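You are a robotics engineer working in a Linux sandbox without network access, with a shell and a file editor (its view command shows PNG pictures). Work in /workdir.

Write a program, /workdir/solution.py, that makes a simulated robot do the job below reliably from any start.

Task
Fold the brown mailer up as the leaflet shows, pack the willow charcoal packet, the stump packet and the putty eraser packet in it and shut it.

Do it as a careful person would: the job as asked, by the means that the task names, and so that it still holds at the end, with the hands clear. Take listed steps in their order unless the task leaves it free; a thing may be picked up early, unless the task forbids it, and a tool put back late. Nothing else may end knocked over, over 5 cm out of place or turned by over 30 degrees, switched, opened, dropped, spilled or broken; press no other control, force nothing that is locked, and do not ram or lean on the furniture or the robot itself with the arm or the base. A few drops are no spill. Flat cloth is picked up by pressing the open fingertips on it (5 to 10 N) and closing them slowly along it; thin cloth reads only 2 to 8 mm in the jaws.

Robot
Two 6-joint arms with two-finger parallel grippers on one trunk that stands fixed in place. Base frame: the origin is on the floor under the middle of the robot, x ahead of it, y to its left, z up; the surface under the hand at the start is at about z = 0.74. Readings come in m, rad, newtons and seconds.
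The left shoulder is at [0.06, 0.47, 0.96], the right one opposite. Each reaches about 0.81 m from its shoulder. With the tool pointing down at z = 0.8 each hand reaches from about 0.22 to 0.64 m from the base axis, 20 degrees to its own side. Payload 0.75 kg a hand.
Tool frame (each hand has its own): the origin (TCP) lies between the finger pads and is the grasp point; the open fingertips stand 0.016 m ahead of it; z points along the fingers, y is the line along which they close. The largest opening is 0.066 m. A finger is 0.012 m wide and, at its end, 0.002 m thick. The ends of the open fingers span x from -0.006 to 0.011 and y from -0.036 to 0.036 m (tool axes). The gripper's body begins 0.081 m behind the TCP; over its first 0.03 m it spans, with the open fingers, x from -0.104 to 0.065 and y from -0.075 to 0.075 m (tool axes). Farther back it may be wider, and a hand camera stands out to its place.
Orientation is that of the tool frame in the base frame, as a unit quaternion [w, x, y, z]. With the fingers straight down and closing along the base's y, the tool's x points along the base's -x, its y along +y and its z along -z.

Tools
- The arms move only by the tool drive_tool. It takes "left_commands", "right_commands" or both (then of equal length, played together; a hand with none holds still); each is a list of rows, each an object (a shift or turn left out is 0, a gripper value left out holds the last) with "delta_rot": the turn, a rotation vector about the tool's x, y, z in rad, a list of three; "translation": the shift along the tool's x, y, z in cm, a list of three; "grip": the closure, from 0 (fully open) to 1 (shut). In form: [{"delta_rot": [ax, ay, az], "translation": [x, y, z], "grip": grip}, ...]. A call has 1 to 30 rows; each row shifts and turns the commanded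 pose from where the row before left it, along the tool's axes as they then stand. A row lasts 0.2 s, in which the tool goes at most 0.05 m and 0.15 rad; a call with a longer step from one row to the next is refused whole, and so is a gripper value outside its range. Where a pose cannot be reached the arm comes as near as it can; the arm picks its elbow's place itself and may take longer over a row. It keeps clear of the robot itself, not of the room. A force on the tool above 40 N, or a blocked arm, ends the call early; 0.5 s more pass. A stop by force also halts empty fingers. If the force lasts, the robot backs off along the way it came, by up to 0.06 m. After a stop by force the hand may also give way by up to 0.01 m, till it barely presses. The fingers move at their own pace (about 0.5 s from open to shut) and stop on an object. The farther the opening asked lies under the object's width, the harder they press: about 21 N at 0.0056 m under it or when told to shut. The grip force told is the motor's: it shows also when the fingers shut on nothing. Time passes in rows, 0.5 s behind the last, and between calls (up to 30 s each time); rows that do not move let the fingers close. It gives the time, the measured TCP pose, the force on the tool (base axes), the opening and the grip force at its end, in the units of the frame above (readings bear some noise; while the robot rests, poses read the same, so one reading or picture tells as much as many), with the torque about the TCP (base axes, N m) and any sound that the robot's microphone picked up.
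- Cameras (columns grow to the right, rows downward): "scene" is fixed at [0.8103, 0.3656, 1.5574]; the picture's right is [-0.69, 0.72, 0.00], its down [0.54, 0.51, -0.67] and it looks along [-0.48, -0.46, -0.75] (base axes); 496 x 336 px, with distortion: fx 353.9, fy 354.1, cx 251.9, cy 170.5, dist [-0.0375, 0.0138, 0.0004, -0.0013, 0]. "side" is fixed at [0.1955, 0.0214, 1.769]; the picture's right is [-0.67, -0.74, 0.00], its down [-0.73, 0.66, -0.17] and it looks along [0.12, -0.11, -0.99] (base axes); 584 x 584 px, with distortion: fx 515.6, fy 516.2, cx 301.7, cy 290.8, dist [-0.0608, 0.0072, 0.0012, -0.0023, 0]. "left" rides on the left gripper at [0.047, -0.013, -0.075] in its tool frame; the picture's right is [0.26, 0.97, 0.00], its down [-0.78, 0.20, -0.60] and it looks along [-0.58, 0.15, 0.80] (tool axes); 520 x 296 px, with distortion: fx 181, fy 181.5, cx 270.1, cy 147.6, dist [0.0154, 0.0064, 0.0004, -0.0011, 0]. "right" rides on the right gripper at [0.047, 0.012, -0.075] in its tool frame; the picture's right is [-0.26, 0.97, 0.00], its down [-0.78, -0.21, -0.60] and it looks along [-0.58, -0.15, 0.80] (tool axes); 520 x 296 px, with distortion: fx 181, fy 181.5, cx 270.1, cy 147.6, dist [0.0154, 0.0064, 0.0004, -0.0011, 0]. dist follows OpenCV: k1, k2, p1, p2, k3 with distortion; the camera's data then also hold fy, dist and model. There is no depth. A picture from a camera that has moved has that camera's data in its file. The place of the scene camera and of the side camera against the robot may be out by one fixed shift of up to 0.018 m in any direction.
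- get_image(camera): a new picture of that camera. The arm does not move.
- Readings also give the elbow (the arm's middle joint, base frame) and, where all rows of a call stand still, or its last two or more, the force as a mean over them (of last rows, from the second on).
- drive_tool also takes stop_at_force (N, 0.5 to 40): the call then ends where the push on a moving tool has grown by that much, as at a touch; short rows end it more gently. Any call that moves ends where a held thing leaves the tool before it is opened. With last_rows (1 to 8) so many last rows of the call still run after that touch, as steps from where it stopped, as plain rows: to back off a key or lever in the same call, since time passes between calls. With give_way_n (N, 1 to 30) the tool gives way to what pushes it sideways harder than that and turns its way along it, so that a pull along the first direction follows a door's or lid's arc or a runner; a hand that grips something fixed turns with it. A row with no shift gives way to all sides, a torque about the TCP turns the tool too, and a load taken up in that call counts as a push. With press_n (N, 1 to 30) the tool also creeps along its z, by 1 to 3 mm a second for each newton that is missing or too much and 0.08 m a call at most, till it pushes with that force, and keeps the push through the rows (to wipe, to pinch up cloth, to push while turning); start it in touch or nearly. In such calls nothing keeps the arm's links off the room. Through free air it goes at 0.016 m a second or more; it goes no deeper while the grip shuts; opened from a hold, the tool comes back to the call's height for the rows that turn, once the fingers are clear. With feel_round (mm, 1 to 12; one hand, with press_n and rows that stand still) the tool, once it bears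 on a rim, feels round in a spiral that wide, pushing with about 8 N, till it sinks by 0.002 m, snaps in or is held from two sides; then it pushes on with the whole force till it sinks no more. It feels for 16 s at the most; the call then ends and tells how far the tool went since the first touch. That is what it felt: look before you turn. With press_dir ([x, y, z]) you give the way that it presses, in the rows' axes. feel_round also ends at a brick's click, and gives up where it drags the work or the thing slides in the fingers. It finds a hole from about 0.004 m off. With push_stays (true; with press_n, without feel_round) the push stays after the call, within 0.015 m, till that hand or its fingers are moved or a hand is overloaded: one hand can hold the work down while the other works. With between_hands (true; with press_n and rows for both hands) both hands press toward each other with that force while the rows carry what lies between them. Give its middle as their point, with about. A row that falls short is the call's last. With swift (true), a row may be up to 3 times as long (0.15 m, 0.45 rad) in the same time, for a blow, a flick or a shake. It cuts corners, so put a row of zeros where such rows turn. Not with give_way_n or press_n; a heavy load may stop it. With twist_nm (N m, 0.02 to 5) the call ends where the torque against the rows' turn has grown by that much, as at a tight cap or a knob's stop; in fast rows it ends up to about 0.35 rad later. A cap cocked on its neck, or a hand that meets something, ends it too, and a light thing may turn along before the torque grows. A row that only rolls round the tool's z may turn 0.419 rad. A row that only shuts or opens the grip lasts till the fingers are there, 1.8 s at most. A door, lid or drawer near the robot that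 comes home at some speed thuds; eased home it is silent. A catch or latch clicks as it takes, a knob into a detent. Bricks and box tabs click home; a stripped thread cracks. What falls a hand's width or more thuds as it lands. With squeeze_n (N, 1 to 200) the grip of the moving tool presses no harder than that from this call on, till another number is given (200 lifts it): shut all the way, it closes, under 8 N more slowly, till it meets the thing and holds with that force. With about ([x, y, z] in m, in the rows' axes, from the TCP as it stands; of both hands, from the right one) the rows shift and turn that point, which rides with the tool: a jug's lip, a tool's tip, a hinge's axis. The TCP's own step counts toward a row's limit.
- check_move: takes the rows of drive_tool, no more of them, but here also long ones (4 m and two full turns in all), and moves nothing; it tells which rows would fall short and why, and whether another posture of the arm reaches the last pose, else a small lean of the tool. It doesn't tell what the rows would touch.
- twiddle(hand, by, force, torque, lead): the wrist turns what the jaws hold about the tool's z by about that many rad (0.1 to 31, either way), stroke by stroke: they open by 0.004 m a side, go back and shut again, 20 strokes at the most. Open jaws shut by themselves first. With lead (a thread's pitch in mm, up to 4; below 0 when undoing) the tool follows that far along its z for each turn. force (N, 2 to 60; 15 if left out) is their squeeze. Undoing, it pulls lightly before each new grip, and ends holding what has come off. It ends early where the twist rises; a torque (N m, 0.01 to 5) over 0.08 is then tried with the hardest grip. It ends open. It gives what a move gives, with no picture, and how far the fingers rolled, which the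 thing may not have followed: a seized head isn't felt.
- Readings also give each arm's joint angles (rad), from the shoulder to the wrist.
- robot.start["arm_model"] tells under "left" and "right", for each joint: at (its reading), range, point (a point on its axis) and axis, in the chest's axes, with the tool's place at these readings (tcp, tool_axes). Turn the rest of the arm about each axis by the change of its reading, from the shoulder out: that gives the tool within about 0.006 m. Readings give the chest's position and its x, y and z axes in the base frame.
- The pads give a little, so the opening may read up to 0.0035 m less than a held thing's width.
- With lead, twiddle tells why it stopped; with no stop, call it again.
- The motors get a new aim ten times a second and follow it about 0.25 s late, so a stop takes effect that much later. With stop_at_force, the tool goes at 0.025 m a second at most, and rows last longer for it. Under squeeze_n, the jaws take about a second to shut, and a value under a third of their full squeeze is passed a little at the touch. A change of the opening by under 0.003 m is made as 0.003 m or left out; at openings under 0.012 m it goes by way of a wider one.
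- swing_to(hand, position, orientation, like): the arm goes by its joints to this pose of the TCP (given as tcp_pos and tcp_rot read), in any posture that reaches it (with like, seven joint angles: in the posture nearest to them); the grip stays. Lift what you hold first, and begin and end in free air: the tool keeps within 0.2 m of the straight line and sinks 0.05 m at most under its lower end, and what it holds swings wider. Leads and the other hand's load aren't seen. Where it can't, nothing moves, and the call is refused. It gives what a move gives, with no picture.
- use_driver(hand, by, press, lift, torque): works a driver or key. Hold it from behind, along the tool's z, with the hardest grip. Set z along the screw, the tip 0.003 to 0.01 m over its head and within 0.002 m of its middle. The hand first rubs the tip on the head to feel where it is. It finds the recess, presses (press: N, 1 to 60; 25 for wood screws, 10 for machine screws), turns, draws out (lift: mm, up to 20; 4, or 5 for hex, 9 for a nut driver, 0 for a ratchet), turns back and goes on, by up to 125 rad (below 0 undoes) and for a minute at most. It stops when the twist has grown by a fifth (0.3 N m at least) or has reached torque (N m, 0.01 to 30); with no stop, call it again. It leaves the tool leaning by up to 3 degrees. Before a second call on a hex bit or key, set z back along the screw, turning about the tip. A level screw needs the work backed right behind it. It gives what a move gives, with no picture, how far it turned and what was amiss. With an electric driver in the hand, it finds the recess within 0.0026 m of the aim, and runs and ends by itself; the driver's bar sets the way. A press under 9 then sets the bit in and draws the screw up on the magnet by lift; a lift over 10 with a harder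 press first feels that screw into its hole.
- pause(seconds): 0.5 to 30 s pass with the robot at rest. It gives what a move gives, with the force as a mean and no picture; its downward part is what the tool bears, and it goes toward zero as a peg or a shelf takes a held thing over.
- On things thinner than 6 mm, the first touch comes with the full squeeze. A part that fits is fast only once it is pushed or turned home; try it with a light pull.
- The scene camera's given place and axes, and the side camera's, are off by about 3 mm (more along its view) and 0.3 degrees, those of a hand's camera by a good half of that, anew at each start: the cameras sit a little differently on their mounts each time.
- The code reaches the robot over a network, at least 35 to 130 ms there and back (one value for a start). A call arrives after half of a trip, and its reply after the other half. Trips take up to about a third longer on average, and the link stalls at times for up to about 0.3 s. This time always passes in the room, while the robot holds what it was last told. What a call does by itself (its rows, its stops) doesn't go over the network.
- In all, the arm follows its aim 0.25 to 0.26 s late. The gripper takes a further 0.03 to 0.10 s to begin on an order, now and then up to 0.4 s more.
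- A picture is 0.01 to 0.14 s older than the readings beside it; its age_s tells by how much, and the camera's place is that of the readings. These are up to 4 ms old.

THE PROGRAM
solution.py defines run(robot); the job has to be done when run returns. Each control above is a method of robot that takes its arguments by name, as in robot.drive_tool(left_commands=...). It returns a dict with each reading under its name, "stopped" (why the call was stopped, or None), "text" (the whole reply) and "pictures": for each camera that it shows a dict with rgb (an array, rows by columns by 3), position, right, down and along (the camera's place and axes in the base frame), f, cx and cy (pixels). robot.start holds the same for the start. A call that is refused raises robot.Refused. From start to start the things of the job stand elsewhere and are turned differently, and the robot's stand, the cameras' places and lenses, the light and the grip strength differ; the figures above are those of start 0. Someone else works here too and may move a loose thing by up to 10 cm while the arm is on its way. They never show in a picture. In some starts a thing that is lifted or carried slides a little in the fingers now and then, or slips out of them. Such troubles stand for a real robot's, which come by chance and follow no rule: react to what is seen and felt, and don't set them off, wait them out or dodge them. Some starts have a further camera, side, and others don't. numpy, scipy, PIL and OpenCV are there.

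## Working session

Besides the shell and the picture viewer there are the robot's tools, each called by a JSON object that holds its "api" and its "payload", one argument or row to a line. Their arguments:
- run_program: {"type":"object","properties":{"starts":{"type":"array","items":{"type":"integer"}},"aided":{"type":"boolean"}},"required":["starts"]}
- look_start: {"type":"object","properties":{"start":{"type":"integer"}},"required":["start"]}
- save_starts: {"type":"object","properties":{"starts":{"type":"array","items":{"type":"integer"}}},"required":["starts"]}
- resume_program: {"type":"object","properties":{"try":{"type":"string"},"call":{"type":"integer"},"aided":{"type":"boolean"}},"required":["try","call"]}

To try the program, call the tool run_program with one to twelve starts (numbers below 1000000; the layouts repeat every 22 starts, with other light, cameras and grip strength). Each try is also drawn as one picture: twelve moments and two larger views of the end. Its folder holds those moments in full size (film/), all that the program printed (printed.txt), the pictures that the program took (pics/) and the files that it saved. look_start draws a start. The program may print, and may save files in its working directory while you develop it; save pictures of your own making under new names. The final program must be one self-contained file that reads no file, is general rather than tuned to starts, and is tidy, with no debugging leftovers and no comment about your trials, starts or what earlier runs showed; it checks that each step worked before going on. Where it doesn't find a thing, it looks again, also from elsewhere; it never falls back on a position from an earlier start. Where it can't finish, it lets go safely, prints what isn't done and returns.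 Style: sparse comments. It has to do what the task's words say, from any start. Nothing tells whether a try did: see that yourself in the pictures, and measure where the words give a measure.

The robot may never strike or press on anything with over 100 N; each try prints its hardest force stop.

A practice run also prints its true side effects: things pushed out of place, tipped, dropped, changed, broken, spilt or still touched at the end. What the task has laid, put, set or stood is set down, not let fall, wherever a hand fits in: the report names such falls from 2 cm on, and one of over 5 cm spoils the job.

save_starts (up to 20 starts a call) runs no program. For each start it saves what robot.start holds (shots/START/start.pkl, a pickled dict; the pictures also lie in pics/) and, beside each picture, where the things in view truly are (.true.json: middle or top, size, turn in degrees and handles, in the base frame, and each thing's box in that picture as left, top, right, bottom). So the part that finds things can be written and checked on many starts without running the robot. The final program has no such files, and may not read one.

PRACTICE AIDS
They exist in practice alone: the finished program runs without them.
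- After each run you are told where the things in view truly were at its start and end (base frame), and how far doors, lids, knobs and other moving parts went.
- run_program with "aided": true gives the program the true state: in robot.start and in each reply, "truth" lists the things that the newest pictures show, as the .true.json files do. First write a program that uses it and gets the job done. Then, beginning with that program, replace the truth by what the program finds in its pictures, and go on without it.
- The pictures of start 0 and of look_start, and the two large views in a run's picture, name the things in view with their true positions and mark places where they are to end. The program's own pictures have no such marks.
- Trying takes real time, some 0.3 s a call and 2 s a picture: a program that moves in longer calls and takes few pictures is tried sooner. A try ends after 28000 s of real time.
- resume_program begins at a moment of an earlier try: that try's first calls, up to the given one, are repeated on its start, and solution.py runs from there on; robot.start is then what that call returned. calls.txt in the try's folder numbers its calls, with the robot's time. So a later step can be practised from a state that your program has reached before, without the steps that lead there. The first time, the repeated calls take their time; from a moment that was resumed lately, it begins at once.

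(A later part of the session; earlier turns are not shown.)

```bash
cd /workdir && ls && ls runs | tail -30
```

```text
dev
old
pics
runs
shots
solution.py
src
start0
v
098_start94
098_start95
098_start96
098_start97
098_start98
098_start99
099_start102
099_start103
099_start104
099_start105
099_start106
099_start107
099_start108
099_start109
099_start110
099_start111
099_start112
099_start113
100_start114
100_start115
100_start116
100_start117
100_start118
100_start119
100_start120
100_start121
100_start122
100_start123
100_start124
100_start125
```

```bash
cd /workdir && wc -l src/*.py && cat src/job.py
```

```text
  277 src/core.py
  500 src/job.py
  123 src/model.py
  129 src/plan.py
  253 src/see.py
  428 src/steps.py
 1710 total
from see import *
from plan import *

# Azimuth from the way out from the shoulder, tilt, roll and distance of the pictures for calibration.
SURVEY = ((0, 0, 0, 360), (-35, 25, 70, 290), (0, 40, 150, 280), (50, 30, 0, 270), (35, 25, -70, 290), (0, 15, -140, 260), (-50, 35, 0, 270))
# Where the mailer is best worked on, if there is room.
FLAT, SIDES, PACKING = (372, 225, -7), {"left": (385, 148, 0), "right": (375, 115, 0)}, (370, 90, -5)
# Places to look at when something is searched for.
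SEARCH = ((430, -240), (420, -60), (420, -420), (300, -200), (540, -200), (400, 120), (400, 300))
RIGHT_EARS = ("right back ear", "right front ear")
BOARD = (140, 260, 18)
# The colours in which each packet may show, and its size.
PACKETS = {"willow charcoal": (("black", "grey"), (115, 40, 16)), "stump": (("yellow",), (105, 36, 16)),
           "putty eraser": (("blue",), (50, 40, 16))}


class Seeing(Steps):
    """Gets the hands about, and keeps the model of the scene true to the pictures."""

    def __init__(self, robot):
        self.left, self.right = Arm(robot, "left"), Arm(robot, "right")
        self.left.other, self.right.other = self.right, self.left
        self.room, self.box, self.seen, self.packed = Room(), Mailer(375, 150, 0), None, {}

    def report(self, *_): pass

    def clearance(self, arm):
        """A function that tells how near the arm comes to anything at each of some joint positions."""
        others, girth = arm.other.cloud(arm.other.q_aim, arm.other.opening)
        things, forearm = cKDTree(np.vstack([self.box.surface(10), others[girth == 0]])), cKDTree(others[girth > 0])

        def gaps(joints, opening):
            points, girth = arm.cloud(joints, opening)
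            near = [tree.query(points, distance_upper_bound=120)[0] for tree in (things, forearm)]
            return (np.min([near[0], near[1] - 40, self.room.gap(points), points[..., 2] - TABLE], 0) - girth).min(-1)

        return gaps

    def travel(self, arm, pose, opening=None):
        """Through free air to pose, by the shortest of a few ways that keeps clear of everything."""
        gaps, (p0, R0), (p1, R1), routes = self.clearance(arm), arm.aim(), pose, []
        upright = [(np.array([330, 300 * arm.side, 1000]), lean(-40 * arm.side, 15))]
        for via in ([], upright):
            for up, out, back in ((0, 0, 0), (50, 0, 0), (0, 0, 50), (30, 60, 0), (110, 0, 0), (90, 120, 0)):
                shift = [0, out * arm.side, up]
                ends = [[(p + shift - R[:, 2] * back, R)] for p, R in ((p0, R0), (p1, R1))]
                ends = [end if up + back and arm.solve(*end[0])[1] > 0 else [] for end in ends]
                joints = arm.arc(ends[0] + via + ends[1] + [pose])
                cost = (np.maximum(28 - gaps(joints, max(arm.opening, opening or 0)), 0) ** 2).sum()
                routes.append((cost + 4 * len(joints), joints))
                if cost < 4:
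                    break
            if cost < 4:
                break
        arm.drive(min(routes, key=lambda route: route[0])[1], opening)

    def park(self, arm):
        self.travel(arm, (np.array([260.0, 560.0 * arm.side, 980.0]), lean(20 * arm.side, 10)), OPEN)

    def snap(self, arm):
        arm.wait(0.5)
        self.seen = View(arm, arm.call("get_image", camera=arm.name)["pictures"][arm.name])
        return self.seen

    def view(self, arm, target, azimuth=None, tilt=0, roll=0, distance=300):
        """A picture of target from about that direction and distance."""
        gaps, changes = self.clearance(arm), grid(np.arange(-60, 61, 15), [-10, 0, 10, 20, 30], [0, 40, 80])
        azimuth = self.outward(arm, target) if azimuth is None else azimuth
        for turned, tilted, farther in changes[np.argsort(length(changes * [1, 1.5, 0.5]), kind="stable")]:
            R = lean(azimuth + turned, tilt + tilted, roll)
            p = target - R @ ([43, -12 * arm.side, -91] + (distance + farther) * np.array([-0.27, 0.08 * arm.side, 0.96]))
            q, slack = arm.solve(p, R)
            if slack > 3 and gaps(q, OPEN) > 30:
                self.travel(arm, (p, R), OPEN)
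                break
        return self.snap(arm)

    def outward(self, arm, target):
        return np.degrees(np.arctan2(*(target - arm.shoulder)[1::-1]))

    def calibrate(self):
        """Finds the flat blank, and by pictures of it from all round where the hands truly are."""
        outlines = []
        for arm, attitudes in ((self.left, SURVEY[:-1]), (self.right, SURVEY), (self.left, SURVEY[-1:])):
            self.park(arm.other)
            for azimuth, tilt, roll, distance in attitudes:
                target = self.box.at(40, 0)
                view = self.view(arm, target, self.outward(arm, target) + azimuth * arm.side, tilt, roll * arm.side, distance)
                box = find_box([view], self.box, *((56, 12) if outlines else (182, 54)))
                box, outline = fit([view], box, {}, place=(0.01, 0.01, 0.01), nudge=(30, 6), reaches=(16, 12, 8, 5, 3, 2.5))
                self.report("survey", box.agreement)
                if box.agreement > 0.5:
                    outlines += outline
                    self.box, error = calibrate((self.left, self.right), outlines, self.box if len(outlines) > 1 else box)
        if len(outlines) < 11 or box.agreement <= 0.5 or error > 0.8:
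            raise Trouble("the pictures of the flat mailer do not agree")
        self.room.measure(self.box)

    def look(self, arm, *loose):
        """Finds the mailer anew, from more sides if need be; the loose creases may be at any angle."""
        views, best, expected = [], None, self.box.place
        for azimuth, tilt, distance, reach in ((-60, 25, 300, 28), (-105, 15, 340, 126), (-15, 10, 380, 210)):
            centre = self.box.at(15, 20 * arm.side, 35)
            target = (centre + np.mean([self.box.middle(name) for name in loose] or [centre], axis=0)) / 2
            views.append(self.view(arm, target, self.box.yaw + azimuth * arm.side, tilt, 0, distance))
            box = locate(views[-2:], self.box, loose, self.fixed, reach)
            self.report("located", len(views), box.agreement, *[box.doubt[name] for name in loose])
            if box.agreement > 0.4 and (best is None or box.agreement > best.agreement - 0.1):
                best, self.box = box, self.box.moved(box.place)
                surprise = len(views) == 1 and any(abs(box.angles[name] - self.box.angles[name]) > 18 for name in loose)
                if box.agreement > 0.55 and all(box.doubt[name] < 2.5 for name in loose[:2]) and not surprise:
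                    break
        if best is None:
            raise Trouble("the mailer does not look as it should")
        self.box, self.watcher = best, arm
        if arm.other.holds and length((best.place - expected) * [1, 1, 2]) > 35:
            raise Trouble("the mailer is not held as it should be")

    def spot_board(self, view):
        wood = view.likeness("board") * (view.heights(self.box) < 0)
        place, quality = find_block(view, wood, BOARD, 0, ((self.room.near, self.room.far), (-600, 200)))
        self.report("board", place, quality)
        if quality > 0.5:
            self.room.board = place
        return place, quality

    def find_board(self):
        for x, y in SEARCH:
            place, quality = self.spot_board(self.view(self.right, np.array([x, y, TABLE]), distance=400))
            if 0.2 < quality < 0.8:
                quality = self.spot_board(self.view(self.right, np.r_[place[:2], TABLE], distance=380))[1]
            if quality > 0.5:
                return
        raise Trouble("the board with the packets is not to be seen")

    def levels(self, place):
        """The heights at which a packet may lie at that place."""
        p = np.r_[place[:2], TABLE]
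        if (abs(self.box.local(p)[:2]) < (50, 82)).all():
            return [CARD + 16 * layer for layer in range(len(self.packed) + 1)]
        beyond = (abs((p[:2] - self.room.board[:2]) @ rz(np.radians(self.room.board[2]))[:2, :2]) - np.divide(BOARD[:2], 2)).max()
        return [BOARD[2]] * int(beyond < 12) + [0] * int(beyond > -12)

    def spot(self, view, name, near=None):
        """The packet's place and level in this view, or None."""
        (colours, size), heights, found = PACKETS[name], view.heights(self.box), []
        spans = ((self.room.near, self.room.far + 30), (-620, 420)) if near is None else near[:2, None] + [-50, 50]
        for likeness in map(view.likeness, colours):
            for level in {*self.levels(self.box.place), 0, BOARD[2]} if near is None else self.levels(near):
                place, quality = find_block(view, likeness * (heights < level + size[2]), size, level, spans)
                if level in self.levels(place) and quality > 0.45:
                    found.append((quality, place, level))
        self.report("spot", name, *[x for one in found for x in one])
        return max(found, key=lambda one: one[0])[1:] if found else None

    def find_packet(self, name):
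        for x, y in (self.room.board[:2], self.box.place[:2], *SEARCH):
            view = self.view(self.right, np.array([x, y, TABLE + 20]), distance=340)
            self.spot_board(view)
            found = self.spot(view, name)
            if found:
                return found
        raise Trouble(f"the {name} packet is not to be seen")


class Job(Seeing):
    doing, setbacks, source = "starting", 0, None

    def room_for(self, *script):
        return Rehearsal(self, script).margins(self.box.place[None])[0]

    def shift(self, home, *script, avoid=None):
        """Slides the held box to where there is room for the steps of script; tells whether it moved."""
        place, margin = Rehearsal(self, script).best_place(self.box.place, home, avoid)
        self.report("station", place, margin)
        moving = length(place - self.box.place) > 0
        if moving:
            self.carry(self.left if self.left.holds else self.right, place=place)
        return moving

    def station(self, home, *script, avoid=None):
        """As shift, and leaves the box's place freshly seen by the free hand."""
        holder = self.left if self.left.holds else self.right
        for _ in range(3):
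            if not self.shift(home, *script, avoid=avoid) and self.watcher is holder.other:
                return
            self.lift(holder, -2)
            self.look(holder.other)
            if self.room_for(*script) > 4:
                return

    def grip(self, arm, panel, home):
        """Has arm hold the panel; where it has no room for that, the other hand first slides the box."""
        if arm.holds:
            return
        if self.room_for((Steps.hold, arm, panel)) < min(5, self.room_for((Steps.hold, arm.other, "front"))):
            self.hold(arm.other, "front")
            self.shift(home, (Steps.hold, arm, panel))
            self.let_go(arm.other)
            self.look(arm.other)
        self.hold(arm, panel)

    def free_hands(self):
        """Lets go and backs out, from wherever a step broke off."""
        self.expect({name: min(angle, 103) for name, angle in self.box.angles.items()})
        for arm in sorted((self.left, self.right), key=lambda arm: arm.holds is not None):
            arm.pressing, arm.holds = False, None
            arm.sync()
            with suppress(Trouble):
                if len(arm.load) and arm.width > 20:
                    self.rise(arm, 115)
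                    self.travel(arm, (self.source[0] + UP * 90, self.source[1]))
                    self.set_down(*self.source)
            arm.load = arm.load[:0]
            for height in (0, 170):
                with suppress(Trouble):
                    if arm.now()[0][2] < TABLE + 230:
                        if arm.opening < 44:
                            arm.jaws(np.clip(arm.width + 12, 30, OPEN))
                        self.rise(arm, height, 35)
                arm.sync()

    def achieve(self, what, action, inspect=None, done=None):
        """Repeats action till inspect has shown it to be done; without these two, till it ends without trouble."""
        self.doing, self.setbacks, informed = what, 0, True
        for _ in range(7):
            try:
                if informed:
                    if done and done():
                        return
                    informed = False
                    action()
                    if not done:
                        return
                if inspect:
                    inspect()
                informed = True
            except Trouble as trouble:
                print(f"{what}: {trouble}")
                self.setbacks += 1
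                self.free_hands()
        if not (done and informed and done()):
            raise Trouble("it did not work in several tries")

    def crease(self, panel, least, arm, action, *loose):
        self.achieve(f"folding the {panel} panel", action, lambda: self.look(arm, panel, *loose), lambda: self.box.angles[panel] > least)

    def room_at_ear(self, wall):
        return self.room_for((Steps.pinch_ear, wall), (Steps.take_ear, wall), (Steps.drop_ear,))

    def start_ear(self, wall):
        ear = f"left {wall} ear"
        for tilt in (2.4, 2.0, 2.8, 2.4):
            if self.box.angles[ear] > (20 if self.setbacks else 12.5):
                break
            self.pinch_ear(wall, tilt)
            self.look(self.left, ear)
        self.take_ear(wall)

    def make_room(self):
        """Brings the flat blank nearer to where the left hand can get at its back ear."""
        if self.room_at_ear("front") > 4:
            self.start_ear("front")
            self.shift(FLAT, (Steps.drop_ear,), (Steps.pinch_ear, "back"), (Steps.take_ear, "back"))
            self.drop_ear()
        else:
            self.drag(np.r_[(FLAT - self.box.place)[:2] / 2, 0])

    def start_wall(self, wall):
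        self.start_ear(wall)
        then = [(Steps.pinch_ear, "front"), (Steps.take_ear, "front")] if wall == "back" else []
        self.shift(FLAT, (Steps.raise_wall, wall), (Steps.fold_wall, wall), *then)
        self.raise_wall(wall)

    def first_ear(self):
        L, R, home = self.left, self.right, SIDES["left"]
        self.grip(R, "front", home)
        self.station(home, (Steps.carry, R, 79), (Steps.sweep_ear, L, "front"), (Steps.carry, R, 89), (Steps.let_go, R), (Steps.hold, R, "back"))
        self.carry(R, 79)
        self.look(L)
        self.sweep_ear(L, "front")

    def stand_front(self):
        self.grip(self.right, "front", SIDES["left"])
        self.carry(self.right, 89)
        self.let_go(self.right)
        self.look(self.left, "front")

    def at_side(self, arm, step, *arguments, then=()):
        """Does a step at the arm's side of the box, while the other hand holds it."""
        holder, home = arm.other, SIDES[arm.name]
        self.grip(holder, "back" if holder is self.right else "front", home)
        self.station(home, (step, arm, *arguments), *then)
        step(self, arm, *arguments)

    def start_side(self, arm):
        self.at_side(arm, Steps.raise_side)
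        if arm is self.left:
            self.carry(arm.other, 89)
        self.lift(arm.other, -2)

    def least(self, panels):
        return min(self.box.angles[panel] for panel in panels)

    def right_ear(self):
        self.at_side(self.right, Steps.sweep_ear, "back" if self.box.angles["right back ear"] <= 78 else "front")

    def start_right_side(self):
        """An ear that stands out would block the rising wall."""
        if self.least(RIGHT_EARS) <= 78:
            self.right_ear()
        else:
            self.start_side(self.right)

    def latch(self, arm):
        outer, top, inner = (f"{arm.name} {panel}" for panel in ("outer", "top", "inner"))
        clicks, tries = arm.clicks, []

        def action():
            tries.append(arm)
            if arm is self.left and not self.right.holds:
                self.stand_front()
                self.grip(self.right, "back", SIDES["left"])
                self.carry(self.right, 89)
            self.at_side(arm, Steps.roll_side, then=[(Steps.let_go, arm.other)])
            if arm is self.left:
                self.let_go(arm.other)

        def inspect():
            self.look(arm, *(() if arm.clicks > clicks else (outer, inner, top, *sorted({"front", "back"} - self.fixed))))

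        def done():
            angles = self.box.angles
            return arm.clicks > clicks or len(tries) > 1 and angles[outer] > 82 and angles[top] + angles[inner] > 165

        self.achieve(f"rolling in the {arm.name} wall", action, inspect, done)
        self.expect(latched(arm.name))
        self.fixed |= set(latched(arm.name))

    def open_lid(self):
        self.grip(self.left, "front", PACKING)
        self.station(PACKING, (Steps.bend_lid,))
        self.bend_lid()

    def accept(self, name, place, level):
        """Counts the packet as packed if it lies inside the box, clear of the walls and the lid."""
        if (abs(self.box.local(cuboid(PACKETS[name][1], place, level))) < (46, 75, 58)).all():
            self.packed[name] = place
        return name in self.packed

    def choose_grasp(self, p, yaw, level, inside):
        """The hand's attitude for taking a packet at p, and its tilt in the box; moves the box to where both have room."""
        arm, options, plans = self.right, [], []
        for end, tilt, skew in grid((0, 180), (22, 28, 34)[:len(self.packed) + 1], (0, -10, 10)):
            R = lean(yaw + end, tilt, 180, skew)
            slack = min(arm.solve(p, R)[1], arm.solve(p + UP * 80, R)[1], 15)
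            options.append((slack - abs(wrap(yaw + end - self.box.yaw - 90)) / 60 - tilt / 6 - abs(skew) / 2, slack, R, tilt))
        options.sort(key=lambda option: -option[0])
        if inside:
            return options[0][2:]
        for _, slack, R, tilt in options[:6]:
            way = np.vstack([arm.hand(OPEN) @ R.T + p + UP * height for height in range(0, 101, 20)])
            margin = Rehearsal(self, [(Steps.put, level, tilt)]).best_place(self.box.place, PACKING, way)[1]
            plans.append((min(slack, margin), way, R, tilt))
            if plans[-1][0] > 8:
                break
        way, R, tilt = max(plans, key=lambda plan: plan[0])[1:]
        self.report("grasp", len(plans), tilt, max(plan[0] for plan in plans))
        self.station(PACKING, (Steps.put, level, tilt), avoid=way)
        return R, tilt

    def transfer(self, name):
        """Takes a packet from wherever it lies, by its long sides, and sets it on the others in the box."""
        arm, size, goal = self.right, PACKETS[name][1], CARD + 16 * len(self.packed)
        self.grip(self.left, "front", PACKING)
        place, level = self.find_packet(name)
        if self.accept(name, place, level):
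            return
        p, inside = np.r_[place[:2], TABLE + level + 7], self.levels(place)[0] == CARD
        R, tilt = self.choose_grasp(p, place[2], goal, inside)
        self.travel(arm, (p + UP * 75, R), size[1] + (10 if inside else 22))
        for leeway in (25, 8):
            found = self.spot(self.snap(arm), name, place)
            if found and self.accept(name, *found):
                return self.rise(arm, 135)
            turned = wrap(found[0][2] - place[2], 180) if found else 0
            if not found or length(found[0][:2] - place[:2]) > leeway or abs(turned) > leeway:
                raise Trouble(f"the {name} packet is not where it was")
            place, level = found
            p, R = np.r_[place[:2], TABLE + level + 7], rz(np.radians(turned)) @ R
            arm.move((p + UP * 30, R))
        self.pick(p, R, size[1])
        arm.load, self.source = (cuboid(size, place, level) - p) @ R, (p, R)
        arm.move((p + UP * 20, R), (np.r_[p[:2], TABLE + 100], R), step=15)
        self.put(goal, tilt)

    def pack(self, name):
        def inspect():
            self.look(self.right)
            for again in (False, True):
                view = self.view(self.right, self.box.at(0, 0, 20), self.box.yaw + 20) if again else self.seen
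                found = self.spot(view, name, self.box.place)
                if name in self.packed or found and self.accept(name, *found):
                    return

        self.achieve(f"packing the {name} packet", lambda: self.transfer(name), inspect, lambda: name in self.packed)

    def ready_lid(self):
        L, R = self.left, self.right
        self.grip(L, "front", PACKING)
        self.station(SIDES["right"], (Steps.let_go, L), (Steps.hold, R, "lid"), (Steps.bend, L, "tuck", 138), (Steps.carry, R, 0),
                     (Steps.bend, L, "left wing", 66), (Steps.fold_wing, L), (Steps.hold_lid, L), (Steps.let_go, R),
                     (Steps.bend, R, "right wing", 66), (Steps.fold_wing, R), (Steps.tip_lid,), (Steps.fold_tuck,), (Steps.shut_lid,))
        self.let_go(L)
        self.look(R, "lid")

    def start_tuck(self):
        if not self.right.holds:
            self.hold(self.right, "lid")
        self.look(self.left, "lid")
        self.bend(self.left, "tuck", 138)

    def wing(self, arm):
        panel, holder = arm.name + " wing", arm.other
        if not holder.holds:
            self.look(holder, "lid", "tuck")
            self.hold_lid(holder)
        if arm.holds:
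            self.let_go(arm)
        self.carry(holder, 0)
        holder.settle(4, 1)
        self.look(arm)
        if self.box.angles[panel] < 22:
            self.bend(arm, panel, 66)
        self.fold_wing(arm)

    def close(self):
        if self.box.angles["lid"] > 62:
            return self.press_lid()
        if self.left.holds:
            self.tip_lid()
        self.look(self.left, "lid", "tuck")
        self.fold_tuck()
        self.look(self.right, "lid", "tuck")
        self.shut_lid()

    def walls(self):
        L = self.left
        self.achieve("making room", self.make_room, lambda: self.look(L, "left front ear"),
                     lambda: self.room_at_ear("back") > np.clip(self.room_at_ear("front"), 4, 8))
        for wall, upright, dwell in (("back", 62, 0), ("front", 81, 25)):
            self.crease(wall, 11, L, partial(self.start_wall, wall), f"left {wall} ear")
            self.crease(wall, upright, L, partial(self.fold_wall, wall, dwell), f"left {wall} ear")

    def left_side(self):
        L = self.left
        self.crease("left front ear", 80, L, self.first_ear)
        self.achieve("righting the front wall", self.stand_front, lambda: self.look(L, "front"))
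        self.crease("left back ear", 62, L, partial(self.at_side, L, Steps.sweep_ear, "back", 12))
        self.crease("left outer", 25, L, partial(self.start_side, L), "left inner")
        self.latch(L)

    def right_side(self):
        R = self.right
        self.achieve("finding the board", self.find_board)
        self.crease("right back ear", 78, R, self.right_ear)
        self.achieve("folding the right ears", self.right_ear, lambda: self.look(R, *RIGHT_EARS), lambda: self.least(RIGHT_EARS) > 78)
        self.crease("right outer", 25, R, self.start_right_side, "right inner", *RIGHT_EARS)
        self.latch(R)

    def packets(self):
        self.achieve("bending the lid back", self.open_lid, lambda: self.look(self.right, "lid"), lambda: self.box.angles["lid"] < -25)
        for name in PACKETS:
            self.pack(name)

    def lid(self):
        L, R = self.left, self.right
        self.achieve("making room for the lid", self.ready_lid, lambda: self.look(R, "lid"))
        self.crease("tuck", 35, L, self.start_tuck, "lid")
        for arm in (L, R):
            self.crease(arm.name + " wing", 83, arm, partial(self.wing, arm), "lid")
        self.crease("lid", 84, L, self.close)

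    def begin(self):
        self.achieve("finding the mailer", self.calibrate)
        self.achieve("finding the board", self.find_board)


def run(robot):
    job = Job(robot)
    try:
        for part in (job.begin, job.walls, job.left_side, job.right_side, job.packets, job.lid):
            part()
        print("The mailer is folded, packed and shut.")
    except Exception as error:
        print(f"Not done: {job.doing}, and all that comes after it ({error}).")
        job.free_hands()
    for arm in (job.left, job.right):
        with suppress(Trouble):
            job.park(arm)
```

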